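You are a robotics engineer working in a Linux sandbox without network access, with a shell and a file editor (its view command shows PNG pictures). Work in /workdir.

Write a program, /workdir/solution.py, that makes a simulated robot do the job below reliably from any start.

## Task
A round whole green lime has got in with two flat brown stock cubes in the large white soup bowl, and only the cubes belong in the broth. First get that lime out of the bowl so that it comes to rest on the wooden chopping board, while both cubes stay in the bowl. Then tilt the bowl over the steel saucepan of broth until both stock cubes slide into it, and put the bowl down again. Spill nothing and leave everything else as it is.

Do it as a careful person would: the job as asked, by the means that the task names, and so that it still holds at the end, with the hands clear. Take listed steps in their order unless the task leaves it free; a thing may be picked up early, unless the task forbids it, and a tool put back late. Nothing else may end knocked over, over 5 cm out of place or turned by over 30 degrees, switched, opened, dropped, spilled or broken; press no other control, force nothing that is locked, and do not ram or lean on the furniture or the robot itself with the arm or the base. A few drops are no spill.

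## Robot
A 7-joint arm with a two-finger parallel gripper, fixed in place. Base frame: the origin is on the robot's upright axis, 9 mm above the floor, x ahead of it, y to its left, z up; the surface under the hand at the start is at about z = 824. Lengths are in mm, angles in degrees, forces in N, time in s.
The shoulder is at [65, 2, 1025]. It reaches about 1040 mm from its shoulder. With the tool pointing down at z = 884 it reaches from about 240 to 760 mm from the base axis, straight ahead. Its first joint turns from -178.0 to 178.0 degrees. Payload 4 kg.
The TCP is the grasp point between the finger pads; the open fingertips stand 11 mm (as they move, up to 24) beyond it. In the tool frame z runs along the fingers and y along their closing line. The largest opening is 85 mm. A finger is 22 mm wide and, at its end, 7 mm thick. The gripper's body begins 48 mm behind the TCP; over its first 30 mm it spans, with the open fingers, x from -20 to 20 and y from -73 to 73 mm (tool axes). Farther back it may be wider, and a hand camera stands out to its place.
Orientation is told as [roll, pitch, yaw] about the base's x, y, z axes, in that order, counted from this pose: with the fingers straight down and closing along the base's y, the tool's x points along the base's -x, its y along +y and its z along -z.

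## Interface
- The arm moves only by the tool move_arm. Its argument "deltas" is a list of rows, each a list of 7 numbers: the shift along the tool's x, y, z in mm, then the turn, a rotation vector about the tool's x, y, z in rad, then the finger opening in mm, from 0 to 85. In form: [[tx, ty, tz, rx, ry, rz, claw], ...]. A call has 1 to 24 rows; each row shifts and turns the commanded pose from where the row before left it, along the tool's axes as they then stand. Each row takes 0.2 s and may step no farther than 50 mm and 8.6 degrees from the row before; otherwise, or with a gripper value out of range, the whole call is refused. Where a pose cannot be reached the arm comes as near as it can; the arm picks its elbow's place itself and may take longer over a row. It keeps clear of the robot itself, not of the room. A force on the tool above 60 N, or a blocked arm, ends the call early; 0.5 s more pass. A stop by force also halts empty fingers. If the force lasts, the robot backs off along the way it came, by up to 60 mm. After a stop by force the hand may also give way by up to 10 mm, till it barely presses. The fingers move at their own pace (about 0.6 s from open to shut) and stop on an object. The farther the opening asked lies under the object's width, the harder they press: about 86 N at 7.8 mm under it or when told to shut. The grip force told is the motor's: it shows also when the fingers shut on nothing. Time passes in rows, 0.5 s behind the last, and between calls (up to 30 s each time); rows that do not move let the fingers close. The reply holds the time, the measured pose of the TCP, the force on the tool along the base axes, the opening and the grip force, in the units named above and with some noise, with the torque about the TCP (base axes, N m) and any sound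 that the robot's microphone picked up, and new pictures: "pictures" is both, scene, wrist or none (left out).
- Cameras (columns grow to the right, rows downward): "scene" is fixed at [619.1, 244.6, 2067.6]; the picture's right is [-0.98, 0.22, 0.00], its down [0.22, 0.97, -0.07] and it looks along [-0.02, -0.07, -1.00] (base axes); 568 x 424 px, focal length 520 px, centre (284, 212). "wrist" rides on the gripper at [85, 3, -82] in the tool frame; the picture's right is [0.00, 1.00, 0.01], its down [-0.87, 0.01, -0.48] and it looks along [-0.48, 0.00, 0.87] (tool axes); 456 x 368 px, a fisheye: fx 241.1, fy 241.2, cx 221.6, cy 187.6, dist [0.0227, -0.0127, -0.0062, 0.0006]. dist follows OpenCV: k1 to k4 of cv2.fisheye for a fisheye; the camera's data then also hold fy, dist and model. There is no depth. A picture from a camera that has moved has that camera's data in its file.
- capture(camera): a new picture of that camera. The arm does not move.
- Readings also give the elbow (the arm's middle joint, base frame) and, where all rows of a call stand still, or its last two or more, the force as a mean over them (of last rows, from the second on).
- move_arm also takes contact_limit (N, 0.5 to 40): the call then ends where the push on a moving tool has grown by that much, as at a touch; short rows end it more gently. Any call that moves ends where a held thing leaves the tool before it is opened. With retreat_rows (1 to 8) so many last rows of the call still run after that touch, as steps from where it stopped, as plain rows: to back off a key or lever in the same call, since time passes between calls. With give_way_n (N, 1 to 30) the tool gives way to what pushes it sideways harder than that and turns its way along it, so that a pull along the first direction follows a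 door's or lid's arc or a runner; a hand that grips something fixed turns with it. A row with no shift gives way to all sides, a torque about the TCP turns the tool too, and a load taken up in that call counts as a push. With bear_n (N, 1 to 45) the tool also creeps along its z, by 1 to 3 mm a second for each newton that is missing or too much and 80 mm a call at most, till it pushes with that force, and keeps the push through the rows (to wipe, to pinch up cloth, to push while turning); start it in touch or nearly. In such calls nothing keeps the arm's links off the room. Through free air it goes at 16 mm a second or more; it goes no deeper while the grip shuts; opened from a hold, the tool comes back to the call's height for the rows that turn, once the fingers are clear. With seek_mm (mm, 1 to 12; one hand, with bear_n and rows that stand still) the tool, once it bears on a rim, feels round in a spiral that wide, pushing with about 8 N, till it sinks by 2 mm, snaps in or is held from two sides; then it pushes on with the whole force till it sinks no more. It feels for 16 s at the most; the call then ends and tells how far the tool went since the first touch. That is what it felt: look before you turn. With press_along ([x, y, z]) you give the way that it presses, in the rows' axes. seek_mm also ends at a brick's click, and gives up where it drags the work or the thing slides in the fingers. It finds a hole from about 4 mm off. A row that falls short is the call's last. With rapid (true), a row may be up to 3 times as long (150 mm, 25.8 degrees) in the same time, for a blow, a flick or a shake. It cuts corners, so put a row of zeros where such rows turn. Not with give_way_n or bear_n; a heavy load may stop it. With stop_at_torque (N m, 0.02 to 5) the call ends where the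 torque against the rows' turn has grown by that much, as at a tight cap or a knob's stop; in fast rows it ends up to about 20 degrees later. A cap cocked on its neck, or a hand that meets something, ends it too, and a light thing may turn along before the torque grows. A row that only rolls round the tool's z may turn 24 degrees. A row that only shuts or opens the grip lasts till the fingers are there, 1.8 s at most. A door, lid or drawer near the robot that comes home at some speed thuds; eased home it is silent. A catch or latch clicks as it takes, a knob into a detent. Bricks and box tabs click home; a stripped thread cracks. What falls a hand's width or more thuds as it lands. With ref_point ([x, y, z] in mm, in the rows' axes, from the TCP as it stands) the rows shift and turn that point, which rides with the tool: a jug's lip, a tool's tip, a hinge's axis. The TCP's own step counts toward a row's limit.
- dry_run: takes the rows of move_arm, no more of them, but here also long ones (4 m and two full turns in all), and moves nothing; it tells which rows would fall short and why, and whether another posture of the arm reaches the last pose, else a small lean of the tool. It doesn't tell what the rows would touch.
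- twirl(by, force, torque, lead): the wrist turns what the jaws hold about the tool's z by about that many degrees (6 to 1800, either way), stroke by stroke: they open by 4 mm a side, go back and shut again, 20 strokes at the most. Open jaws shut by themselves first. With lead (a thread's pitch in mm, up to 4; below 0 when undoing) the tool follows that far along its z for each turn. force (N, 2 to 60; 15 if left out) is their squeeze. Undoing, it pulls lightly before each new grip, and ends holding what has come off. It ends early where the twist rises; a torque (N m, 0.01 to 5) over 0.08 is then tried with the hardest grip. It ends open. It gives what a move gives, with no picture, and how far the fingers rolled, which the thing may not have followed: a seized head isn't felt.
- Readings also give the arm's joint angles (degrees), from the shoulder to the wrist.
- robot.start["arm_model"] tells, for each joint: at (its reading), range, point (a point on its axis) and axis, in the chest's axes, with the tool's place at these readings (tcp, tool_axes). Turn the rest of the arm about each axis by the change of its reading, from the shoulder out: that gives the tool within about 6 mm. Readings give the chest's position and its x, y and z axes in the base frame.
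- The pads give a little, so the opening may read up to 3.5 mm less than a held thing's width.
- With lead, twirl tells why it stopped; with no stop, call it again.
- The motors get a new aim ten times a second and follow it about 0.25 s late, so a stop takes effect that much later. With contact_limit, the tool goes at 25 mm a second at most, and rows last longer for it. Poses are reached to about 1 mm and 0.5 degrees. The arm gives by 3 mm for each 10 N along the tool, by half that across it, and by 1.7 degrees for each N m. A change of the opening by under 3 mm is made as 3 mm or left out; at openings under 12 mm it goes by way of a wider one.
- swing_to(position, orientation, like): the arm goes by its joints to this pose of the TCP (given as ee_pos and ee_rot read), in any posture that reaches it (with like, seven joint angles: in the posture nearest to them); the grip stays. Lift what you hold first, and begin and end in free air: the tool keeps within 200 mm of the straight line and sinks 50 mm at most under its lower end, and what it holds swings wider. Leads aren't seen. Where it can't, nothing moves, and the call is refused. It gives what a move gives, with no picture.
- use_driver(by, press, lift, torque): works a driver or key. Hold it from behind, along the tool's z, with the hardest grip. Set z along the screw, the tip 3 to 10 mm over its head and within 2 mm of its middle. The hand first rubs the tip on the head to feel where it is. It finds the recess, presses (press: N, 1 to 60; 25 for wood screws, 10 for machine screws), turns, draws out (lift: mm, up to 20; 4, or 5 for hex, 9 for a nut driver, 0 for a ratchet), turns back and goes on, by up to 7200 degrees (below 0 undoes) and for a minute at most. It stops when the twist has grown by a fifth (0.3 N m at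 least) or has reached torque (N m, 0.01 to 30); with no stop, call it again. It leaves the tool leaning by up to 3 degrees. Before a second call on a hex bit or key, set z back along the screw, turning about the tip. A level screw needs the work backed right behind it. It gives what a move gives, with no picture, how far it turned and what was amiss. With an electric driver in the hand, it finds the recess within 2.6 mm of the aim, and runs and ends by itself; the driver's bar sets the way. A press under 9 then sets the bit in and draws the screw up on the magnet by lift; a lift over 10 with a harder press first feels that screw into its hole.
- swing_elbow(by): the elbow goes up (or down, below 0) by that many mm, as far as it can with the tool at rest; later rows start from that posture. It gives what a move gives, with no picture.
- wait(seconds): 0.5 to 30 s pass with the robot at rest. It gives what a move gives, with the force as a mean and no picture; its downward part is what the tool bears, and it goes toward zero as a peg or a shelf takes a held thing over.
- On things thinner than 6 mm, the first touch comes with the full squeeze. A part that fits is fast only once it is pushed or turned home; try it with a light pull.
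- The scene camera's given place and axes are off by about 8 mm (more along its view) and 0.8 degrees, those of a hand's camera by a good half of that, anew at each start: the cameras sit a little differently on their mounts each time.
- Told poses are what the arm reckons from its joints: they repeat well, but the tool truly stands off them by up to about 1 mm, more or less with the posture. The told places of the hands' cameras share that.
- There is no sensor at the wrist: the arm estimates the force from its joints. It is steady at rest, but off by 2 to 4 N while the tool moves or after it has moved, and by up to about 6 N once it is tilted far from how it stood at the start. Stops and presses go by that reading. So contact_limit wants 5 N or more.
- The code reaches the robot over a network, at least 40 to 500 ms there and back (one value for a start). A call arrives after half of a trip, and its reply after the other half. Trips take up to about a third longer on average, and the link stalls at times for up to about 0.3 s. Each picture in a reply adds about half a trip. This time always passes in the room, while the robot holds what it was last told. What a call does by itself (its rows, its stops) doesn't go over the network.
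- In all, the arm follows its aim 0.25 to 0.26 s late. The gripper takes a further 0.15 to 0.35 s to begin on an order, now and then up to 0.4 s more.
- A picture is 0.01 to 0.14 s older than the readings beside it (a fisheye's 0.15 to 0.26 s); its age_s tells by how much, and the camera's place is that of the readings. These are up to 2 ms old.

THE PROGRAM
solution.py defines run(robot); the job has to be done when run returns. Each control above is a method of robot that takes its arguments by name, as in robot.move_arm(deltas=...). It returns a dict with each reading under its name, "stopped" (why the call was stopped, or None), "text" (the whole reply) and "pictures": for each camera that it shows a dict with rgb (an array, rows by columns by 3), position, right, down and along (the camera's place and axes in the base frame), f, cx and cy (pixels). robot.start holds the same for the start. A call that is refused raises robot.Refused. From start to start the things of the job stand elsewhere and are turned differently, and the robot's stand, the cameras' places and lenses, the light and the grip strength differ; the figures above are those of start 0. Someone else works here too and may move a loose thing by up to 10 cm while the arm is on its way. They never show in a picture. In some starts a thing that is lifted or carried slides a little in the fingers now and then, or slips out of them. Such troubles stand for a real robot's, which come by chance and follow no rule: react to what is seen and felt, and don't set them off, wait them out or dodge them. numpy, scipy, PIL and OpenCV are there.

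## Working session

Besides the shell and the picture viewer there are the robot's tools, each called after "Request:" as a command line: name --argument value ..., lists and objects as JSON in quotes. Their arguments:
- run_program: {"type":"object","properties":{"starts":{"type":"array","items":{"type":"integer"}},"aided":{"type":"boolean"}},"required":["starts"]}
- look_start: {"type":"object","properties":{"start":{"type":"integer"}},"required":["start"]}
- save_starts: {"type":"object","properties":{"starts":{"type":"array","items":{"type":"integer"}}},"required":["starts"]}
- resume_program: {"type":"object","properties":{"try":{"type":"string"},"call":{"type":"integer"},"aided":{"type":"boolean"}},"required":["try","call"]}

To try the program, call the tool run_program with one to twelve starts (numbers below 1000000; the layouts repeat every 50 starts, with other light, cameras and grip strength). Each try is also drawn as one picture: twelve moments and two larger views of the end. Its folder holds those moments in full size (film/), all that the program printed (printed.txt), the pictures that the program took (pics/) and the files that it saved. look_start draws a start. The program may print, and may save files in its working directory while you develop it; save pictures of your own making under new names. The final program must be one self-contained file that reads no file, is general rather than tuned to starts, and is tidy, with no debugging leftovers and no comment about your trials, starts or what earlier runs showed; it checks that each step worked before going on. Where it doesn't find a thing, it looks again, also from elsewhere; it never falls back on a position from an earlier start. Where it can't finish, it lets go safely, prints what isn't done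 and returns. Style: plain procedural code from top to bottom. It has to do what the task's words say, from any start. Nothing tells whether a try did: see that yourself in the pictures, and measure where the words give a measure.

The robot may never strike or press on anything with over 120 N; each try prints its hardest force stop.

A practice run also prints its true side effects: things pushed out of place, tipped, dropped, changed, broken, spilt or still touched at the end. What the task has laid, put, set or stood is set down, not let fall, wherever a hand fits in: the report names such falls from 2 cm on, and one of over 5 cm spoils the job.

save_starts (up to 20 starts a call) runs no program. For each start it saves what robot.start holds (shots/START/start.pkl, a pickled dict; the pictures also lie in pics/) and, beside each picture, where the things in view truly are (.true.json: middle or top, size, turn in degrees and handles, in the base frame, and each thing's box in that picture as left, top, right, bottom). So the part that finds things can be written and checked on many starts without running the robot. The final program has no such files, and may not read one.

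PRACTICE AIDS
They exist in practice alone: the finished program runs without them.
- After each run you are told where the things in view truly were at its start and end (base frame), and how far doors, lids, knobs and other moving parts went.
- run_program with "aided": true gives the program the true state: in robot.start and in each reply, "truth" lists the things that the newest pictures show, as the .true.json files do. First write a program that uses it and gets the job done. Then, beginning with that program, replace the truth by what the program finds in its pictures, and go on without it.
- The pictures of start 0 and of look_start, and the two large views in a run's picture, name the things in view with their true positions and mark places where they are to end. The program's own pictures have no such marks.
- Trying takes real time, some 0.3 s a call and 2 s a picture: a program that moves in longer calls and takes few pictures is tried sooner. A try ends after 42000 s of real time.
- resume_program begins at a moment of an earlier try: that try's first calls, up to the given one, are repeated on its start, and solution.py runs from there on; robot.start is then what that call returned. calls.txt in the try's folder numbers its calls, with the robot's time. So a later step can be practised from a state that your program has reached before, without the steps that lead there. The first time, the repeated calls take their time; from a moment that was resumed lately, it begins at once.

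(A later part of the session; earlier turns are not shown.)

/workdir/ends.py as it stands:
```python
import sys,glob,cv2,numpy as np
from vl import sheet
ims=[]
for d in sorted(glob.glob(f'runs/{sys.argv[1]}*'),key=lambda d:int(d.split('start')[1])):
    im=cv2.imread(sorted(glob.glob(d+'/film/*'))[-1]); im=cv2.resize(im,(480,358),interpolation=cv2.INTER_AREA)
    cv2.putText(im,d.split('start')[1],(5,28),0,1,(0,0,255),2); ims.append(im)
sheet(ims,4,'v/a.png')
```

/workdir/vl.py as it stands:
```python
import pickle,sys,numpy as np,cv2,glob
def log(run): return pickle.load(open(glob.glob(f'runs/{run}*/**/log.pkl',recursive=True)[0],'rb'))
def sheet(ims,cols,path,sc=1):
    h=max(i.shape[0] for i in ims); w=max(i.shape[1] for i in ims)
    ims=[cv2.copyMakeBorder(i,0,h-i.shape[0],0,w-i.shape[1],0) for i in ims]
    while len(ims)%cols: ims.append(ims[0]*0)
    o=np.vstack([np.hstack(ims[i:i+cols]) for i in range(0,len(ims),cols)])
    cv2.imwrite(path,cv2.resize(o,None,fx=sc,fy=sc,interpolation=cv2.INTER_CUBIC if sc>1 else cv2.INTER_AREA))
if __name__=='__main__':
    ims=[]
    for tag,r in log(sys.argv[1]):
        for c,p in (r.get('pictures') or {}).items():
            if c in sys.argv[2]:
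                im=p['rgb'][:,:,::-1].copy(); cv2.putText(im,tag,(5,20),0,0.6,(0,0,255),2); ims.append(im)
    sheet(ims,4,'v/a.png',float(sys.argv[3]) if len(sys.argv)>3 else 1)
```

Request:
run_program --starts '[32,33,34,35,36,37,38,39,40,41,42,43]'

```text
start 32: the program ran to its end; ended at 161 s after 60 calls; force stops 0; side effects: none; picture: runs/040_start32/film.png
truly, at the start (base frame, mm): lime middle [363.0, 44.0, 885.0], turned -91.0 degrees; chopping board top [637.0, -41.0, 867.0], turned -89.0 degrees; soup bowl middle [364.0, 66.0, 879.0], turned -92.0 degrees; saucepan middle [508.0, 364.0, 901.0], turned 151.0 degrees; stock cube middle [380.0, 65.0, 860.0], turned -92.0 degrees; stock cube middle [348.0, 67.0, 860.0], turned -92.0 degrees; spring onion middle [521.0, 28.0, 875.0], turned -89.0 degrees; lemongrass stalk middle [497.0, -275.0, 851.0], turned -8.0 degrees; spring onion leaf middle [583.0, -88.0, 872.0], turned to 0.0 degrees (shut -70.0, open 70.0); spring onion leaf middle [591.0, -81.0, 871.0], turned to 0.0 degrees (shut -70.0, open 70.0); spring onion middle [560.0, 11.0, 875.0], turned -89.0 degrees; lemongrass stalk middle [477.0, -314.0, 851.0], turned -15.0 degrees; spring onion leaf middle [609.0, -100.0, 875.0], turned to -0.0 degrees (shut -70.0, open 70.0); spring onion leaf middle [616.0, -94.0, 870.0], turned to -0.0 degrees (shut -70.0, open 70.0); spring onion leaf middle [626.0, -96.0, 877.0], turned to -0.0 degrees (shut -70.0, open 70.0); pressed lime half middle [426.0, -381.0, 862.0], turned -22.0 degrees
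truly, at the end (base frame, mm): lime middle [712.0, -162.0, 891.0], turned -107.0 degrees; chopping board top [637.0, -41.0, 867.0], turned -89.0 degrees; soup bowl middle [367.0, 62.0, 879.0], turned -92.0 degrees; saucepan middle [508.0, 364.0, 901.0], turned 151.0 degrees; lime half middle [742.0, -35.0, 909.0], turned -89.0 degrees; spring onion leaf middle [626.0, -96.0, 877.0], turned to 0.0 degrees (shut -70.0, open 70.0); spring onion leaf middle [609.0, -100.0, 875.0], turned to 0.0 degrees (shut -70.0, open 70.0); spring onion leaf middle [616.0, -94.0, 870.0], turned to 0.0 degrees (shut -70.0, open 70.0); spring onion leaf middle [626.0, -70.0, 871.0], turned to 0.0 degrees (shut -70.0, open 70.0); garlic clove middle [708.0, -340.0, 860.0], turned -72.0 degrees; glass citrus juicer middle [736.0, -41.0, 891.0], turned 132.0 degrees; spring onion leaf middle [583.0, -88.0, 872.0], turned to 0.0 degrees (shut -70.0, open 70.0); spring onion leaf middle [591.0, -81.0, 871.0], turned to 0.0 degrees (shut -70.0, open 70.0); garlic clove middle [657.0, -355.0, 860.0], turned -127.0 degrees; side plate middle [682.0, -358.0, 856.0], turned -92.0 degrees; garlic clove middle [694.0, -375.0, 860.0], turned 38.0 degrees
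truly, parts that move: spring onion leaf turns from -70 (shut) to 70 (open) degrees: 0 at the start, 0 to 0 on the way, 0 at the end; spring onion leaf turns from -70 (shut) to 70 (open) degrees: 0 at the start, 0 to 0 on the way, 0 at the end; spring onion leaf turns from -70 (shut) to 70 (open) degrees: -0 at the start, -0 to -0 on the way, 0 at the end; spring onion leaf turns from -70 (shut) to 70 (open) degrees: -0 at the start, -0 to -0 on the way, 0 at the end; spring onion leaf turns from -70 (shut) to 70 (open) degrees: -0 at the start, -0 to -0 on the way, 0 at the end; spring onion leaf turns from -70 (shut) to 70 (open) degrees: 0 at the start, 0 to 0 on the way, 0 at the end; four zone key slides from 0 (shut) to 1 (open) mm: -0 at the start, -0 to -0 on the way, -0 at the end; three zone key slides from 0 (shut) to 1 (open) mm: -0 at the start, -0 to -0 on the way, -0 at the end

start 33: the program ran to its end; ended at 160 s after 67 calls; force stops 0; side effects: none; picture: runs/040_start33/film.png
truly, at the start (base frame, mm): lime middle [387.0, 87.0, 869.0], turned -92.0 degrees; chopping board top [654.0, 16.0, 853.0], turned -81.0 degrees; soup bowl middle [387.0, 109.0, 864.0], turned -91.0 degrees; saucepan middle [548.0, 335.0, 886.0], turned 172.0 degrees; stock cube middle [404.0, 111.0, 846.0], turned -92.0 degrees; stock cube middle [371.0, 111.0, 846.0], turned -90.0 degrees; pressed lime half middle [458.0, -326.0, 848.0], turned -21.0 degrees; lemongrass stalk middle [514.0, -227.0, 838.0], turned -1.0 degrees; lemongrass stalk middle [505.0, -264.0, 838.0], turned -3.0 degrees; wooden spoon middle [368.0, -394.0, 840.0], turned -7.0 degrees; small garnish bowl middle [545.0, -342.0, 850.0], turned -91.0 degrees
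truly, at the end (base frame, mm): lime middle [735.0, -92.0, 874.0], turned -102.0 degrees; chopping board top [654.0, 16.0, 853.0], turned -81.0 degrees; soup bowl middle [392.0, 106.0, 864.0], turned -94.0 degrees; saucepan middle [548.0, 335.0, 886.0], turned 172.0 degrees; spring onion leaf middle [650.0, -39.0, 862.0], turned to 0.0 degrees (shut -70.0, open 70.0); lime half middle [754.0, 36.0, 893.0], turned -82.0 degrees; spring onion leaf middle [634.0, -45.0, 861.0], turned to 0.0 degrees (shut -70.0, open 70.0); spring onion leaf middle [640.0, -38.0, 856.0], turned to 0.0 degrees (shut -70.0, open 70.0); spring onion leaf middle [647.0, -13.0, 857.0], turned to 0.0 degrees (shut -70.0, open 70.0); spring onion leaf middle [607.0, -37.0, 857.0], turned to 0.0 degrees (shut -70.0, open 70.0); spring onion leaf middle [614.0, -29.0, 856.0], turned to 0.0 degrees (shut -70.0, open 70.0); glass citrus juicer middle [749.0, 29.0, 877.0], turned 140.0 degrees; garlic clove middle [733.0, -280.0, 847.0], turned -71.0 degrees; garlic clove middle [683.0, -296.0, 846.0], turned -126.0 degrees; oak chopping board middle [654.0, 16.0, 843.0], turned -81.0 degrees; side plate middle [708.0, -299.0, 842.0], turned -91.0 degrees
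truly, parts that move: spring onion leaf turns from -70 (shut) to 70 (open) degrees: 0 at the start, 0 to 0 on the way, 0 at the end; spring onion leaf turns from -70 (shut) to 70 (open) degrees: 0 at the start, 0 to 0 on the way, 0 at the end; spring onion leaf turns from -70 (shut) to 70 (open) degrees: -0 at the start, -0 to -0 on the way, 0 at the end; spring onion leaf turns from -70 (shut) to 70 (open) degrees: 0 at the start, 0 to 0 on the way, 0 at the end; spring onion leaf turns from -70 (shut) to 70 (open) degrees: -0 at the start, -0 to -0 on the way, 0 at the end; spring onion leaf turns from -70 (shut) to 70 (open) degrees: -0 at the start, -0 to -0 on the way, 0 at the end; top utensil unit drawer slides from 0 (shut) to 439 (open) mm: 0 at the start, 0 to 0 on the way, 0 at the end; four zone key slides from 0 (shut) to 1 (open) mm: -0 at the start, -0 to -0 on the way, -0 at the end

start 34: the program ran to its end; ended at 198 s after 91 calls; force stops 0; side effects: none; picture: runs/040_start34/film.png
truly, at the start (base frame, mm): lime middle [351.0, 165.0, 884.0], turned -78.0 degrees; chopping board top [618.0, 113.0, 871.0], turned -74.0 degrees; soup bowl middle [352.0, 182.0, 883.0], turned -86.0 degrees; saucepan middle [501.0, 449.0, 905.0], turned 172.0 degrees; stock cube middle [367.0, 192.0, 864.0], turned -95.0 degrees; stock cube middle [337.0, 192.0, 864.0], turned -73.0 degrees; lemongrass stalk middle [519.0, -141.0, 855.0], turned -2.0 degrees; pressed lime half middle [460.0, -254.0, 866.0], turned -16.0 degrees; lemongrass stalk middle [519.0, -168.0, 855.0], turned 0.0 degrees
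truly, at the end (base frame, mm): lime middle [721.0, 0.0, 894.0], turned -80.0 degrees; chopping board top [618.0, 113.0, 871.0], turned -74.0 degrees; soup bowl middle [356.0, 180.0, 883.0], turned -88.0 degrees; saucepan middle [501.0, 449.0, 905.0], turned 172.0 degrees; spring onion leaf middle [621.0, 57.0, 881.0], turned to -0.0 degrees (shut -70.0, open 70.0); spring onion leaf middle [606.0, 49.0, 879.0], turned to -0.0 degrees (shut -70.0, open 70.0); spring onion leaf middle [611.0, 56.0, 874.0], turned to -0.0 degrees (shut -70.0, open 70.0); spring onion leaf middle [577.0, 54.0, 876.0], turned to 0.0 degrees (shut -70.0, open 70.0); lime half middle [718.0, 145.0, 913.0], turned -75.0 degrees; spring onion leaf middle [583.0, 63.0, 875.0], turned to 0.0 degrees (shut -70.0, open 70.0); spring onion leaf middle [615.0, 83.0, 875.0], turned to -0.0 degrees (shut -70.0, open 70.0); glass citrus juicer middle [713.0, 138.0, 895.0], turned 147.0 degrees; oak chopping board middle [618.0, 113.0, 861.0], turned -74.0 degrees; garlic clove middle [735.0, -184.0, 864.0], turned -66.0 degrees; garlic clove middle [685.0, -204.0, 864.0], turned -121.0 degrees; side plate middle [711.0, -205.0, 860.0], turned -86.0 degrees
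truly, parts that move: spring onion leaf turns from -70 (shut) to 70 (open) degrees: 0 at the start, 0 to 0 on the way, 0 at the end; spring onion leaf turns from -70 (shut) to 70 (open) degrees: 0 at the start, 0 to 0 on the way, 0 at the end; spring onion leaf turns from -70 (shut) to 70 (open) degrees: -0.1 at the start, -0.1 to -0.1 on the way, -0.1 at the end; spring onion leaf turns from -70 (shut) to 70 (open) degrees: 0 at the start, 0 to 0 on the way, -0 at the end; spring onion leaf turns from -70 (shut) to 70 (open) degrees: -0.1 at the start, -0.1 to -0 on the way, -0 at the end; spring onion leaf turns from -70 (shut) to 70 (open) degrees: -0.1 at the start, -0.1 to -0 on the way, -0 at the end; four zone key slides from 0 (shut) to 1 (open) mm: -0 at the start, -0 to -0 on the way, -0 at the end; three zone key slides from 0 (shut) to 1 (open) mm: -0 at the start, -0 to -0 on the way, -0 at the end

start 35: the program ran to its end; ended at 186 s after 72 calls; force stops 0; side effects: none; picture: runs/040_start35/film.png
truly, at the start (base frame, mm): lime middle [371.0, 73.0, 915.0], turned -90.0 degrees; chopping board top [639.0, -18.0, 895.0], turned -87.0 degrees; soup bowl middle [371.0, 73.0, 906.0], turned -90.0 degrees; saucepan middle [581.0, 412.0, 929.0], turned 74.0 degrees; stock cube middle [388.0, 72.0, 886.0], turned -90.0 degrees; stock cube middle [355.0, 73.0, 886.0], turned -90.0 degrees; spring onion middle [518.0, 50.0, 903.0], turned -87.0 degrees; spring onion middle [558.0, 34.0, 903.0], turned -88.0 degrees; teaspoon middle [578.0, 143.0, 901.0], turned -7.0 degrees; ginger piece middle [626.0, 71.0, 906.0], turned -87.0 degrees; spring onion leaf middle [584.0, -68.0, 899.0], turned to 0.0 degrees (shut -70.0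, open 70.0); spring onion leaf middle [592.0, -61.0, 898.0], turned to 0.0 degrees (shut -70.0, open 70.0); spring onion leaf middle [611.0, -80.0, 903.0], turned to -0.0 degrees (shut -70.0, open 70.0); spring onion leaf middle [628.0, -48.0, 899.0], turned to -0.0 degrees (shut -70.0, open 70.0)
truly, at the end (base frame, mm): lime middle [711.0, -159.0, 918.0], turned -101.0 degrees; chopping board top [639.0, -18.0, 895.0], turned -87.0 degrees; soup bowl middle [373.0, 70.0, 906.0], turned -90.0 degrees; saucepan middle [581.0, 412.0, 929.0], turned 74.0 degrees; spring onion leaf middle [629.0, -75.0, 904.0], turned to -0.0 degrees (shut -70.0, open 70.0); spring onion leaf middle [611.0, -80.0, 903.0], turned to -0.0 degrees (shut -70.0, open 70.0); spring onion leaf middle [618.0, -74.0, 897.0], turned to -0.0 degrees (shut -70.0, open 70.0); lime half middle [746.0, -10.0, 937.0], turned -88.0 degrees; spring onion leaf middle [628.0, -48.0, 899.0], turned to -0.0 degrees (shut -70.0, open 70.0); spring onion leaf middle [584.0, -68.0, 899.0], turned to 0.0 degrees (shut -70.0, open 70.0); spring onion leaf middle [592.0, -61.0, 898.0], turned to 0.0 degrees (shut -70.0, open 70.0); garlic clove middle [742.0, -331.0, 887.0], turned -70.0 degrees; garlic clove middle [690.0, -349.0, 886.0], turned -125.0 degrees; glass citrus juicer middle [740.0, -16.0, 919.0], turned 134.0 degrees; side plate middle [716.0, -351.0, 883.0], turned -90.0 degrees; lemongrass stalk middle [542.0, -275.0, 878.0], turned -13.0 degrees
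truly, parts that move: spring onion leaf turns from -70 (shut) to 70 (open) degrees: 0 at the start, 0 to 0 on the way, 0 at the end; spring onion leaf turns from -70 (shut) to 70 (open) degrees: 0 at the start, 0 to 0 on the way, 0 at the end; spring onion leaf turns from -70 (shut) to 70 (open) degrees: -0 at the start, -0 to -0 on the way, -0 at the end; spring onion leaf turns from -70 (shut) to 70 (open) degrees: -0 at the start, -0 to -0 on the way, -0 at the end; spring onion leaf turns from -70 (shut) to 70 (open) degrees: -0 at the start, -0 to -0 on the way, -0 at the end; spring onion leaf turns from -70 (shut) to 70 (open) degrees: -0 at the start, -0 to -0 on the way, -0 at the end; four zone key slides from 0 (shut) to 1 (open) mm: -0 at the start, -0 to -0 on the way, -0 at the end; three zone key slides from 0 (shut) to 1 (open) mm: -0 at the start, -0 to -0 on the way, -0 at the end

start 36: the program ran to its end; ended at 151 s after 61 calls; force stops 0; side effects: none; picture: runs/040_start36/film.png
truly, at the start (base frame, mm): lime middle [386.0, 139.0, 900.0], turned -91.0 degrees; chopping board top [667.0, 45.0, 880.0], turned -79.0 degrees; soup bowl middle [386.0, 139.0, 891.0], turned -91.0 degrees; saucepan middle [569.0, 484.0, 915.0], turned 89.0 degrees; stock cube middle [403.0, 139.0, 872.0], turned -91.0 degrees; stock cube middle [370.0, 139.0, 872.0], turned -91.0 degrees; spring onion middle [539.0, 95.0, 888.0], turned -79.0 degrees; spring onion middle [580.0, 84.0, 888.0], turned -79.0 degrees; teaspoon middle [583.0, 194.0, 887.0], turned 2.0 degrees; ginger piece middle [641.0, 131.0, 891.0], turned -79.0 degrees; spring onion leaf middle [621.0, -11.0, 884.0], turned to 0.0 degrees (shut -70.0, open 70.0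)
truly, at the end (base frame, mm): lime middle [615.0, -117.0, 902.0], turned -97.0 degrees; chopping board top [667.0, 45.0, 880.0], turned -79.0 degrees; soup bowl middle [392.0, 138.0, 891.0], turned -81.0 degrees; saucepan middle [569.0, 484.0, 915.0], turned 89.0 degrees; spring onion leaf middle [649.0, -19.0, 888.0], turned to -0.0 degrees (shut -70.0, open 70.0); spring onion leaf middle [621.0, -11.0, 884.0], turned to 0.0 degrees (shut -70.0, open 70.0); spring onion leaf middle [666.0, -12.0, 889.0], turned to -0.0 degrees (shut -70.0, open 70.0); spring onion leaf middle [655.0, -12.0, 883.0], turned to -0.0 degrees (shut -70.0, open 70.0); spring onion leaf middle [628.0, -3.0, 883.0], turned to 0.0 degrees (shut -70.0, open 70.0); lemongrass stalk middle [483.0, -199.0, 864.0], turned 2.0 degrees; garlic clove middle [698.0, -281.0, 872.0], turned -126.0 degrees; spring onion leaf middle [661.0, 15.0, 884.0], turned to 0.0 degrees (shut -70.0, open 70.0); lemongrass stalk middle [498.0, -247.0, 864.0], turned 0.0 degrees; garlic clove middle [749.0, -264.0, 873.0], turned -71.0 degrees; small garnish bowl middle [555.0, -330.0, 876.0], turned -91.0 degrees; side plate middle [724.0, -284.0, 868.0], turned -91.0 degrees
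truly, parts that move: spring onion leaf turns from -70 (shut) to 70 (open) degrees: 0 at the start, 0 to 0 on the way, 0 at the end; spring onion leaf turns from -70 (shut) to 70 (open) degrees: 0 at the start, 0 to 0 on the way, 0 at the end; spring onion leaf turns from -70 (shut) to 70 (open) degrees: 0 at the start, 0 to 0 on the way, 0 at the end; spring onion leaf turns from -70 (shut) to 70 (open) degrees: -0 at the start, -0 to -0 on the way, -0 at the end; spring onion leaf turns from -70 (shut) to 70 (open) degrees: 0 at the start, 0 to 0 on the way, 0 at the end; spring onion leaf turns from -70 (shut) to 70 (open) degrees: -0 at the start, -0 to -0 on the way, -0 at the end; spring onion leaf turns from -70 (shut) to 70 (open) degrees: -0 at the start, -0 to -0 on the way, -0 at the end; four zone key slides from 0 (shut) to 1 (open) mm: -0 at the start, -0 to -0 on the way, -0 at the end

start 37: the program ran to its end; ended at 163 s after 59 calls; force stops 0; side effects: none; picture: runs/040_start37/film.png
truly, at the start (base frame, mm): lime middle [409.0, 138.0, 903.0], turned -83.0 degrees; chopping board top [707.0, 106.0, 888.0], turned -96.0 degrees; soup bowl middle [406.0, 162.0, 899.0], turned -83.0 degrees; saucepan middle [509.0, 550.0, 923.0], turned 168.0 degrees; stock cube middle [423.0, 164.0, 880.0], turned -84.0 degrees; stock cube middle [390.0, 160.0, 880.0], turned -83.0 degrees; lemongrass stalk middle [531.0, -173.0, 871.0], turned 53.0 degrees; pressed lime half middle [541.0, -282.0, 882.0], turned -13.0 degrees
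truly, at the end (base frame, mm): lime middle [608.0, -8.0, 909.0], turned -86.0 degrees; chopping board top [707.0, 106.0, 888.0], turned -96.0 degrees; soup bowl middle [409.0, 175.0, 899.0], turned -90.0 degrees; saucepan middle [509.0, 550.0, 923.0], turned 168.0 degrees; spring onion leaf middle [670.0, 50.0, 896.0], turned to -0.0 degrees (shut -70.0, open 70.0); spring onion leaf middle [688.0, 52.0, 897.0], turned to -0.0 degrees (shut -70.0, open 70.0); spring onion leaf middle [645.0, 66.0, 892.0], turned to 0.0 degrees (shut -70.0, open 70.0); spring onion leaf middle [678.0, 55.0, 890.0], turned to -0.0 degrees (shut -70.0, open 70.0); spring onion leaf middle [654.0, 72.0, 891.0], turned to 0.0 degrees (shut -70.0, open 70.0); spring onion leaf middle [692.0, 79.0, 892.0], turned to -0.0 degrees (shut -70.0, open 70.0); lemongrass stalk middle [627.0, -194.0, 871.0], turned 34.0 degrees; lemongrass stalk middle [531.0, -173.0, 871.0], turned 53.0 degrees; oak chopping board middle [707.0, 106.0, 877.0], turned -96.0 degrees; lime half middle [814.0, 98.0, 930.0], turned -97.0 degrees; spring onion middle [635.0, 170.0, 896.0], turned -97.0 degrees; glass citrus juicer middle [807.0, 94.0, 912.0], turned 125.0 degrees
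truly, parts that move: spring onion leaf turns from -70 (shut) to 70 (open) degrees: 0 at the start, 0 to 0 on the way, 0 at the end; spring onion leaf turns from -70 (shut) to 70 (open) degrees: 0 at the start, 0 to 0 on the way, 0 at the end; spring onion leaf turns from -70 (shut) to 70 (open) degrees: -0 at the start, -0 to -0 on the way, -0 at the end; spring onion leaf turns from -70 (shut) to 70 (open) degrees: -0 at the start, -0 to -0 on the way, -0 at the end; spring onion leaf turns from -70 (shut) to 70 (open) degrees: -0 at the start, -0 to -0 on the way, -0 at the end; spring onion leaf turns from -70 (shut) to 70 (open) degrees: 0 at the start, 0 to 0 on the way, -0 at the end; four zone key slides from 0 (shut) to 1 (open) mm: -0 at the start, -0 to -0 on the way, -0 at the end; top utensil unit drawer slides from 0 (shut) to 461 (open) mm: 0 at the start, 0 to 0 on the way, 0 at the end

start 38: the program ran to its end; ended at 211 s after 90 calls; force stops 0; side effects: none; picture: runs/040_start38/film.png
truly, at the start (base frame, mm): lime middle [389.0, 130.0, 873.0], turned -89.0 degrees; chopping board top [638.0, 43.0, 859.0], turned -85.0 degrees; soup bowl middle [387.0, 146.0, 870.0], turned -93.0 degrees; saucepan middle [589.0, 511.0, 892.0], turned 87.0 degrees; stock cube middle [400.0, 158.0, 852.0], turned -95.0 degrees; stock cube middle [374.0, 158.0, 852.0], turned -80.0 degrees; four zone key middle [313.0, 405.0, 843.0], slid to -0.0 (shut 0.0, open 1.0); three zone key middle [315.0, 447.0, 843.0], slid to -0.0 (shut 0.0, open 1.0); two zone key middle [317.0, 488.0, 843.0], slid to -0.0 (shut 0.0, open 1.0); one zone key middle [319.0, 530.0, 843.0], slid to -0.0 (shut 0.0, open 1.0)
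truly, at the end (base frame, mm): lime middle [568.0, 154.0, 882.0], turned -68.0 degrees; chopping board top [638.0, 43.0, 859.0], turned -85.0 degrees; soup bowl middle [351.0, 186.0, 870.0], turned -143.0 degrees; saucepan middle [589.0, 511.0, 892.0], turned 87.0 degrees; ginger piece middle [622.0, 127.0, 871.0], turned -85.0 degrees; small sauce bowl middle [690.0, 153.0, 876.0], turned -85.0 degrees; lime half middle [739.0, 56.0, 899.0], turned -86.0 degrees; spring onion middle [559.0, 90.0, 867.0], turned -85.0 degrees; teaspoon middle [573.0, 194.0, 866.0], turned -5.0 degrees; glass citrus juicer middle [733.0, 50.0, 883.0], turned 136.0 degrees; spring onion leaf middle [628.0, 15.0, 863.0], turned to 0.0 degrees (shut -70.0, open 70.0); spring onion middle [520.0, 104.0, 867.0], turned -85.0 degrees; oak chopping board middle [638.0, 43.0, 849.0], turned -85.0 degrees; spring onion leaf middle [630.0, -11.0, 868.0], turned to 0.0 degrees (shut -70.0, open 70.0); spring onion leaf middle [595.0, 1.0, 862.0], turned to 0.0 degrees (shut -70.0, open 70.0); spring onion leaf middle [613.0, -16.0, 867.0], turned to 0.0 degrees (shut -70.0, open 70.0)
truly, parts that move: four zone key slides from 0 (shut) to 1 (open) mm: -0 at the start, -0 to -0 on the way, -0 at the end; three zone key slides from 0 (shut) to 1 (open) mm: -0 at the start, -0 to -0 on the way, -0 at the end; two zone key slides from 0 (shut) to 1 (open) mm: -0 at the start, -0 to -0 on the way, -0 at the end; one zone key slides from 0 (shut) to 1 (open) mm: -0 at the start, -0 to -0 on the way, -0 at the end; spring onion leaf turns from -70 (shut) to 70 (open) degrees: 0 at the start, 0 to 0 on the way, 0 at the end; spring onion leaf turns from -70 (shut) to 70 (open) degrees: 0 at the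 start, 0 to 0 on the way, 0 at the end; spring onion leaf turns from -70 (shut) to 70 (open) degrees: -0 at the start, -0 to -0 on the way, 0 at the end; spring onion leaf turns from -70 (shut) to 70 (open) degrees: 0 at the start, 0 to 0 on the way, 0 at the end

start 39: the program ran to its end; ended at 155 s after 67 calls; force stops 0; side effects: none; picture: runs/040_start39/film.png
truly, at the start (base frame, mm): lime middle [355.0, 89.0, 899.0], turned -91.0 degrees; chopping board top [632.0, 7.0, 879.0], turned -94.0 degrees; soup bowl middle [355.0, 89.0, 890.0], turned -91.0 degrees; saucepan middle [506.0, 355.0, 913.0], turned 166.0 degrees; stock cube middle [371.0, 88.0, 871.0], turned -91.0 degrees; stock cube middle [339.0, 89.0, 871.0], turned -91.0 degrees; spring onion middle [520.0, 88.0, 887.0], turned -94.0 degrees; four zone key middle [267.0, 354.0, 863.0], slid to -0.0 (shut 0.0, open 1.0); teaspoon middle [589.0, 172.0, 886.0], turned -13.0 degrees; spring onion middle [558.0, 67.0, 887.0], turned -94.0 degrees; three zone key middle [268.0, 398.0, 863.0], slid to -0.0 (shut 0.0, open 1.0); ginger piece middle [629.0, 96.0, 891.0], turned -94.0 degrees; two zone key middle [269.0, 441.0, 863.0], slid to -0.0 (shut 0.0, open 1.0)
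truly, at the end (base frame, mm): lime middle [688.0, -139.0, 902.0], turned -92.0 degrees; chopping board top [632.0, 7.0, 879.0], turned -94.0 degrees; soup bowl middle [358.0, 88.0, 890.0], turned -91.0 degrees; saucepan middle [506.0, 355.0, 913.0], turned 166.0 degrees; spring onion leaf middle [616.0, -48.0, 888.0], turned to -0.0 degrees (shut -70.0, open 70.0); spring onion leaf middle [598.0, -50.0, 887.0], turned to -0.0 degrees (shut -70.0, open 70.0); lime half middle [738.0, 4.0, 921.0], turned -94.0 degrees; spring onion leaf middle [605.0, -45.0, 882.0], turned to -0.0 degrees (shut -70.0, open 70.0); garlic clove middle [715.0, -315.0, 871.0], turned -71.0 degrees; spring onion leaf middle [618.0, -21.0, 883.0], turned to -0.0 degrees (shut -70.0, open 70.0); spring onion leaf middle [573.0, -36.0, 883.0], turned to 0.0 degrees (shut -70.0, open 70.0); garlic clove middle [663.0, -332.0, 871.0], turned -126.0 degrees; spring onion leaf middle [581.0, -30.0, 882.0], turned to 0.0 degrees (shut -70.0, open 70.0); glass citrus juicer middle [732.0, -1.0, 903.0], turned 127.0 degrees; side plate middle [689.0, -335.0, 867.0], turned -91.0 degrees; garlic clove middle [702.0, -351.0, 872.0], turned 39.0 degrees
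truly, parts that move: four zone key slides from 0 (shut) to 1 (open) mm: -0 at the start, -0 to -0 on the way, -0 at the end; three zone key slides from 0 (shut) to 1 (open) mm: -0 at the start, -0 to -0 on the way, -0 at the end; two zone key slides from 0 (shut) to 1 (open) mm: -0 at the start, -0 to -0 on the way, -0 at the end; spring onion leaf turns from -70 (shut) to 70 (open) degrees: 0 at the start, 0 to 0 on the way, 0 at the end; spring onion leaf turns from -70 (shut) to 70 (open) degrees: 0 at the start, 0 to 0 on the way, 0 at the end; spring onion leaf turns from -70 (shut) to 70 (open) degrees: -0.1 at the start, -0.1 to -0 on the way, -0 at the end; spring onion leaf turns from -70 (shut) to 70 (open) degrees: -0.1 at the start, -0.1 to -0 on the way, -0 at the end; spring onion leaf turns from -70 (shut) to 70 (open) degrees: 0 at the start, 0 to 0 on the way, -0 at the end

start 40: the program ran to its end; ended at 190 s after 69 calls; force stops 0; side effects: none; picture: runs/040_start40/film.png
truly, at the start (base frame, mm): lime middle [393.0, 128.0, 898.0], turned -75.0 degrees; chopping board top [690.0, 68.0, 885.0], turned -72.0 degrees; soup bowl middle [402.0, 145.0, 897.0], turned -87.0 degrees; saucepan middle [602.0, 494.0, 920.0], turned 127.0 degrees; stock cube middle [417.0, 155.0, 877.0], turned -97.0 degrees; stock cube middle [392.0, 161.0, 877.0], turned -85.0 degrees; spring onion middle [556.0, 103.0, 893.0], turned -72.0 degrees; spring onion middle [599.0, 97.0, 893.0], turned -73.0 degrees; teaspoon middle [590.0, 206.0, 892.0], turned 8.0 degrees; spring onion leaf middle [650.0, 6.0, 890.0], turned to 0.0 degrees (shut -70.0, open 70.0); spring onion leaf middle [655.0, 15.0, 889.0], turned to 0.0 degrees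 (shut -70.0, open 70.0)
truly, at the end (base frame, mm): lime middle [658.0, -97.0, 909.0], turned -91.0 degrees; chopping board top [690.0, 68.0, 885.0], turned -72.0 degrees; soup bowl middle [404.0, 144.0, 897.0], turned -88.0 degrees; saucepan middle [602.0, 494.0, 920.0], turned 127.0 degrees; spring onion leaf middle [679.0, 2.0, 893.0], turned to -0.0 degrees (shut -70.0, open 70.0); spring onion leaf middle [650.0, 6.0, 890.0], turned to 0.0 degrees (shut -70.0, open 70.0); spring onion leaf middle [694.0, 11.0, 895.0], turned to -0.0 degrees (shut -70.0, open 70.0); spring onion leaf middle [655.0, 15.0, 889.0], turned to 0.0 degrees (shut -70.0, open 70.0); spring onion leaf middle [684.0, 10.0, 888.0], turned to -0.0 degrees (shut -70.0, open 70.0); lemongrass stalk middle [598.0, -228.0, 869.0], turned 16.0 degrees; spring onion leaf middle [687.0, 37.0, 889.0], turned to -0.0 degrees (shut -70.0, open 70.0); lemongrass stalk middle [536.0, -213.0, 869.0], turned 31.0 degrees; garlic clove middle [742.0, -252.0, 877.0], turned -122.0 degrees; small garnish bowl middle [603.0, -311.0, 882.0], turned -87.0 degrees; garlic clove middle [792.0, -232.0, 878.0], turned -67.0 degrees; side plate middle [768.0, -253.0, 874.0], turned -87.0 degrees
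truly, parts that move: spring onion leaf turns from -70 (shut) to 70 (open) degrees: 0 at the start, 0 to 0 on the way, 0 at the end; spring onion leaf turns from -70 (shut) to 70 (open) degrees: 0 at the start, 0 to 0 on the way, 0 at the end; spring onion leaf turns from -70 (shut) to 70 (open) degrees: 0 at the start, 0 to 0 on the way, -0 at the end; spring onion leaf turns from -70 (shut) to 70 (open) degrees: -0.1 at the start, -0.1 to -0 on the way, -0 at the end; four zone key slides from 0 (shut) to 1 (open) mm: -0 at the start, -0 to -0 on the way, -0 at the end; three zone key slides from 0 (shut) to 1 (open) mm: -0 at the start, -0 to -0 on the way, -0 at the end; two zone key slides from 0 (shut) to 1 (open) mm: -0 at the start, -0 to -0 on the way, -0 at the end; spring onion leaf turns from -70 (shut) to 70 (open) degrees: -0 at the start, -0 to -0 on the way, -0 at the end

start 41: the program ran to its end; ended at 147 s after 58 calls; force stops 0; side effects: none; picture: runs/040_start41/film.png
truly, at the start (base frame, mm): lime middle [374.0, 126.0, 884.0], turned -85.0 degrees; chopping board top [654.0, 80.0, 866.0], turned -85.0 degrees; soup bowl middle [372.0, 149.0, 877.0], turned -85.0 degrees; saucepan middle [543.0, 503.0, 899.0], turned 107.0 degrees; stock cube middle [388.0, 151.0, 858.0], turned -86.0 degrees; stock cube middle [355.0, 148.0, 858.0], turned -84.0 degrees; lemongrass stalk middle [533.0, -171.0, 850.0], turned 0.0 degrees; pressed lime half middle [488.0, -281.0, 860.0], turned -15.0 degrees; lemongrass stalk middle [541.0, -214.0, 850.0], turned 9.0 degrees; wooden spoon middle [406.0, -358.0, 853.0], turned -1.0 degrees; spring onion leaf middle [603.0, 30.0, 870.0], turned to 0.0 degrees (shut -70.0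, open 70.0); small garnish bowl middle [577.0, -288.0, 862.0], turned -85.0 degrees; spring onion leaf middle [611.0, 37.0, 869.0], turned to 0.0 degrees (shut -70.0, open 70.0)
truly, at the end (base frame, mm): lime middle [734.0, -44.0, 889.0], turned -89.0 degrees; chopping board top [654.0, 80.0, 866.0], turned -85.0 degrees; soup bowl middle [373.0, 148.0, 877.0], turned -86.0 degrees; saucepan middle [543.0, 503.0, 899.0], turned 107.0 degrees; lime half middle [757.0, 92.0, 906.0], turned -86.0 degrees; spring onion leaf middle [646.0, 25.0, 875.0], turned to -0.0 degrees (shut -70.0, open 70.0); spring onion leaf middle [630.0, 20.0, 874.0], turned to -0.0 degrees (shut -70.0, open 70.0); spring onion leaf middle [636.0, 26.0, 868.0], turned to -0.0 degrees (shut -70.0, open 70.0); spring onion leaf middle [645.0, 51.0, 870.0], turned to -0.0 degrees (shut -70.0, open 70.0); garlic clove middle [759.0, -206.0, 859.0], turned -65.0 degrees; glass citrus juicer middle [751.0, 86.0, 889.0], turned 136.0 degrees; spring onion leaf middle [603.0, 30.0, 870.0], turned to 0.0 degrees (shut -70.0, open 70.0); spring onion leaf middle [611.0, 37.0, 869.0], turned to 0.0 degrees (shut -70.0, open 70.0); garlic clove middle [711.0, -227.0, 859.0], turned -120.0 degrees; side plate middle [736.0, -227.0, 855.0], turned -85.0 degrees; garlic clove middle [750.0, -242.0, 859.0], turned 45.0 degrees
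truly, parts that move: spring onion leaf turns from -70 (shut) to 70 (open) degrees: 0 at the start, 0 to 0 on the way, 0 at the end; spring onion leaf turns from -70 (shut) to 70 (open) degrees: 0 at the start, 0 to 0 on the way, 0 at the end; spring onion leaf turns from -70 (shut) to 70 (open) degrees: -0.1 at the start, -0.1 to -0 on the way, -0 at the end; spring onion leaf turns from -70 (shut) to 70 (open) degrees: 0 at the start, 0 to 0 on the way, -0 at the end; spring onion leaf turns from -70 (shut) to 70 (open) degrees: -0.1 at the start, -0.1 to -0 on the way, -0 at the end; spring onion leaf turns from -70 (shut) to 70 (open) degrees: -0.1 at the start, -0.1 to -0 on the way, -0 at the end; four zone key slides from 0 (shut) to 1 (open) mm: -0 at the start, -0 to -0 on the way, -0 at the end; three zone key slides from 0 (shut) to 1 (open) mm: -0 at the start, -0 to -0 on the way, -0 at the end

start 42: the program ran to its end; ended at 161 s after 67 calls; force stops 0; side effects: none; picture: runs/040_start42/film.png
truly, at the start (base frame, mm): lime middle [362.0, 143.0, 914.0], turned -86.0 degrees; chopping board top [644.0, 90.0, 899.0], turned -80.0 degrees; soup bowl middle [360.0, 165.0, 910.0], turned -86.0 degrees; saucepan middle [503.0, 481.0, 933.0], turned -180.0 degrees; stock cube middle [378.0, 169.0, 891.0], turned -87.0 degrees; stock cube middle [343.0, 167.0, 891.0], turned -84.0 degrees; spring onion middle [516.0, 141.0, 907.0], turned -80.0 degrees; spring onion middle [558.0, 130.0, 907.0], turned -80.0 degrees; spring onion leaf middle [597.0, 34.0, 903.0], turned to 0.0 degrees (shut -70.0, open 70.0); spring onion leaf middle [603.0, 42.0, 902.0], turned to 0.0 degrees (shut -70.0, open 70.0); spring onion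 leaf middle [625.0, 25.0, 907.0], turned to -0.1 degrees (shut -70.0, open 70.0); teaspoon middle [563.0, 240.0, 905.0], turned 1.0 degrees; ginger piece middle [620.0, 175.0, 910.0], turned -80.0 degrees; spring onion leaf middle [631.0, 32.0, 901.0], turned to -0.1 degrees (shut -70.0, open 70.0); spring onion leaf middle [637.0, 59.0, 903.0], turned to 0.0 degrees (shut -70.0, open 70.0); spring onion leaf middle [641.0, 32.0, 908.0], turned to -0.1 degrees (shut -70.0, open 70.0)
truly, at the end (base frame, mm): lime middle [735.0, -26.0, 922.0], turned -95.0 degrees; chopping board top [644.0, 90.0, 899.0], turned -80.0 degrees; soup bowl middle [364.0, 164.0, 910.0], turned -87.0 degrees; saucepan middle [503.0, 481.0, 933.0], turned -180.0 degrees; spring onion leaf middle [641.0, 32.0, 908.0], turned to -0.0 degrees (shut -70.0, open 70.0); spring onion leaf middle [625.0, 25.0, 907.0], turned to -0.0 degrees (shut -70.0, open 70.0); spring onion leaf middle [631.0, 32.0, 901.0], turned to -0.0 degrees (shut -70.0, open 70.0); lime half middle [749.0, 112.0, 941.0], turned -80.0 degrees; spring onion leaf middle [637.0, 59.0, 903.0], turned to -0.0 degrees (shut -70.0, open 70.0); spring onion leaf middle [597.0, 34.0, 903.0], turned to 0.0 degrees (shut -70.0, open 70.0); spring onion leaf middle [603.0, 42.0, 902.0], turned to 0.0 degrees (shut -70.0, open 70.0); garlic clove middle [753.0, -210.0, 891.0], turned -66.0 degrees; glass citrus juicer middle [743.0, 106.0, 923.0], turned 141.0 degrees; garlic clove middle [703.0, -231.0, 890.0], turned -121.0 degrees; oak chopping board middle [644.0, 90.0, 888.0], turned -80.0 degrees; side plate middle [729.0, -232.0, 887.0], turned -86.0 degrees
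truly, parts that move: spring onion leaf turns from -70 (shut) to 70 (open) degrees: 0 at the start, 0 to 0 on the way, 0 at the end; spring onion leaf turns from -70 (shut) to 70 (open) degrees: 0 at the start, 0 to 0 on the way, 0 at the end; spring onion leaf turns from -70 (shut) to 70 (open) degrees: -0.1 at the start, -0.1 to -0 on the way, -0 at the end; spring onion leaf turns from -70 (shut) to 70 (open) degrees: -0.1 at the start, -0.1 to -0 on the way, -0 at the end; spring onion leaf turns from -70 (shut) to 70 (open) degrees: 0 at the start, 0 to 0 on the way, -0 at the end; spring onion leaf turns from -70 (shut) to 70 (open) degrees: -0.1 at the start, -0.1 to -0 on the way, -0 at the end; four zone key slides from 0 (shut) to 1 (open) mm: -0 at the start, -0 to -0 on the way, -0 at the end; top utensil unit drawer slides from 0 (shut) to 459 (open) mm: 0 at the start, 0 to 0 on the way, 0 at the end

start 43: the program ran to its end; ended at 164 s after 63 calls; force stops 0; side effects: none; picture: runs/040_start43/film.png
truly, at the start (base frame, mm): lime middle [389.0, 79.0, 866.0], turned -89.0 degrees; chopping board top [664.0, 15.0, 848.0], turned -89.0 degrees; soup bowl middle [389.0, 101.0, 859.0], turned -89.0 degrees; saucepan middle [574.0, 474.0, 881.0], turned 104.0 degrees; stock cube middle [405.0, 104.0, 840.0], turned -90.0 degrees; stock cube middle [372.0, 103.0, 840.0], turned -88.0 degrees; spring onion middle [552.0, 84.0, 855.0], turned -89.0 degrees; spring onion middle [589.0, 67.0, 856.0], turned -90.0 degrees; spring onion leaf middle [610.0, -30.0, 852.0], turned to 0.0 degrees (shut -70.0, open 70.0); spring onion leaf middle [618.0, -24.0, 851.0], turned to 0.0 degrees (shut -70.0, open 70.0); spring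 onion leaf middle [636.0, -42.0, 856.0], turned to -0.1 degrees (shut -70.0, open 70.0); spring onion leaf middle [642.0, -37.0, 850.0], turned to -0.0 degrees (shut -70.0, open 70.0); spring onion leaf middle [652.0, -38.0, 857.0], turned to -0.1 degrees (shut -70.0, open 70.0); spring onion leaf middle [653.0, -12.0, 852.0], turned to 0.0 degrees (shut -70.0, open 70.0)
truly, at the end (base frame, mm): lime middle [727.0, -114.0, 871.0], turned -96.0 degrees; chopping board top [664.0, 15.0, 848.0], turned -89.0 degrees; soup bowl middle [393.0, 98.0, 859.0], turned -89.0 degrees; saucepan middle [574.0, 474.0, 881.0], turned 104.0 degrees; spring onion leaf middle [652.0, -38.0, 857.0], turned to -0.0 degrees (shut -70.0, open 70.0); spring onion leaf middle [636.0, -42.0, 856.0], turned to -0.0 degrees (shut -70.0, open 70.0); spring onion leaf middle [642.0, -37.0, 850.0], turned to -0.0 degrees (shut -70.0, open 70.0); lime half middle [766.0, 20.0, 888.0], turned -90.0 degrees; spring onion leaf middle [653.0, -12.0, 852.0], turned to -0.0 degrees (shut -70.0, open 70.0); spring onion leaf middle [610.0, -30.0, 852.0], turned to 0.0 degrees (shut -70.0, open 70.0); spring onion leaf middle [618.0, -24.0, 851.0], turned to 0.0 degrees (shut -70.0, open 70.0); garlic clove middle [744.0, -278.0, 841.0], turned -69.0 degrees; garlic clove middle [695.0, -296.0, 840.0], turned -124.0 degrees; glass citrus juicer middle [760.0, 15.0, 871.0], turned 132.0 degrees; side plate middle [720.0, -298.0, 837.0], turned -89.0 degrees; garlic clove middle [732.0, -313.0, 840.0], turned 41.0 degrees
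truly, parts that move: spring onion leaf turns from -70 (shut) to 70 (open) degrees: 0 at the start, 0 to 0 on the way, 0 at the end; spring onion leaf turns from -70 (shut) to 70 (open) degrees: 0 at the start, 0 to 0 on the way, 0 at the end; spring onion leaf turns from -70 (shut) to 70 (open) degrees: -0.1 at the start, -0.1 to -0 on the way, -0 at the end; spring onion leaf turns from -70 (shut) to 70 (open) degrees: -0 at the start, -0 to -0 on the way, -0 at the end; spring onion leaf turns from -70 (shut) to 70 (open) degrees: -0.1 at the start, -0.1 to -0 on the way, -0 at the end; spring onion leaf turns from -70 (shut) to 70 (open) degrees: 0 at the start, 0 to 0 on the way, -0 at the end; four zone key slides from 0 (shut) to 1 (open) mm: -0 at the start, -0 to -0 on the way, -0 at the end; top utensil unit drawer slides from 0 (shut) to 438 (open) mm: 0 at the start, 0 to 0 on the way, 0 at the end
```

```bash
cd /workdir && md5sum solution.py && ls && python3 ends.py 040 && ls -d */040* 2>/dev/null | head -20
```

```text
b7a564321b8d9f9c5f8ad7175dfebb24  solution.py
ap.py
ap2.py
ap3.py
ap_items.pkl
build.sh
dev.py
ends.py
exp1.py
exp2.py
exp3.py
exp4.py
exp5.py
geo.py
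head.py
kin.py
kin2.py
kin3.py
kin4.py
lib0.py
lob.py
mont.py
p1_vision.py
p2_motion.py
p3_steps.py
pics
pm.py
runs
shots
show.py
slips.sh
sol.py
solution.py
sq.py
start0
stats.py
summ.py
t1.py
t2.py
t3.py
t4.py
t5.py
t6.py
tr.sh
v
vl.py
x1.py
x2.py
x3.py
x4.py
x5.py
x6.py
x7.py
runs/040_start32
runs/040_start33
runs/040_start34
runs/040_start35
runs/040_start36
runs/040_start37
runs/040_start38
runs/040_start39
runs/040_start40
runs/040_start41
runs/040_start42
runs/040_start43
```

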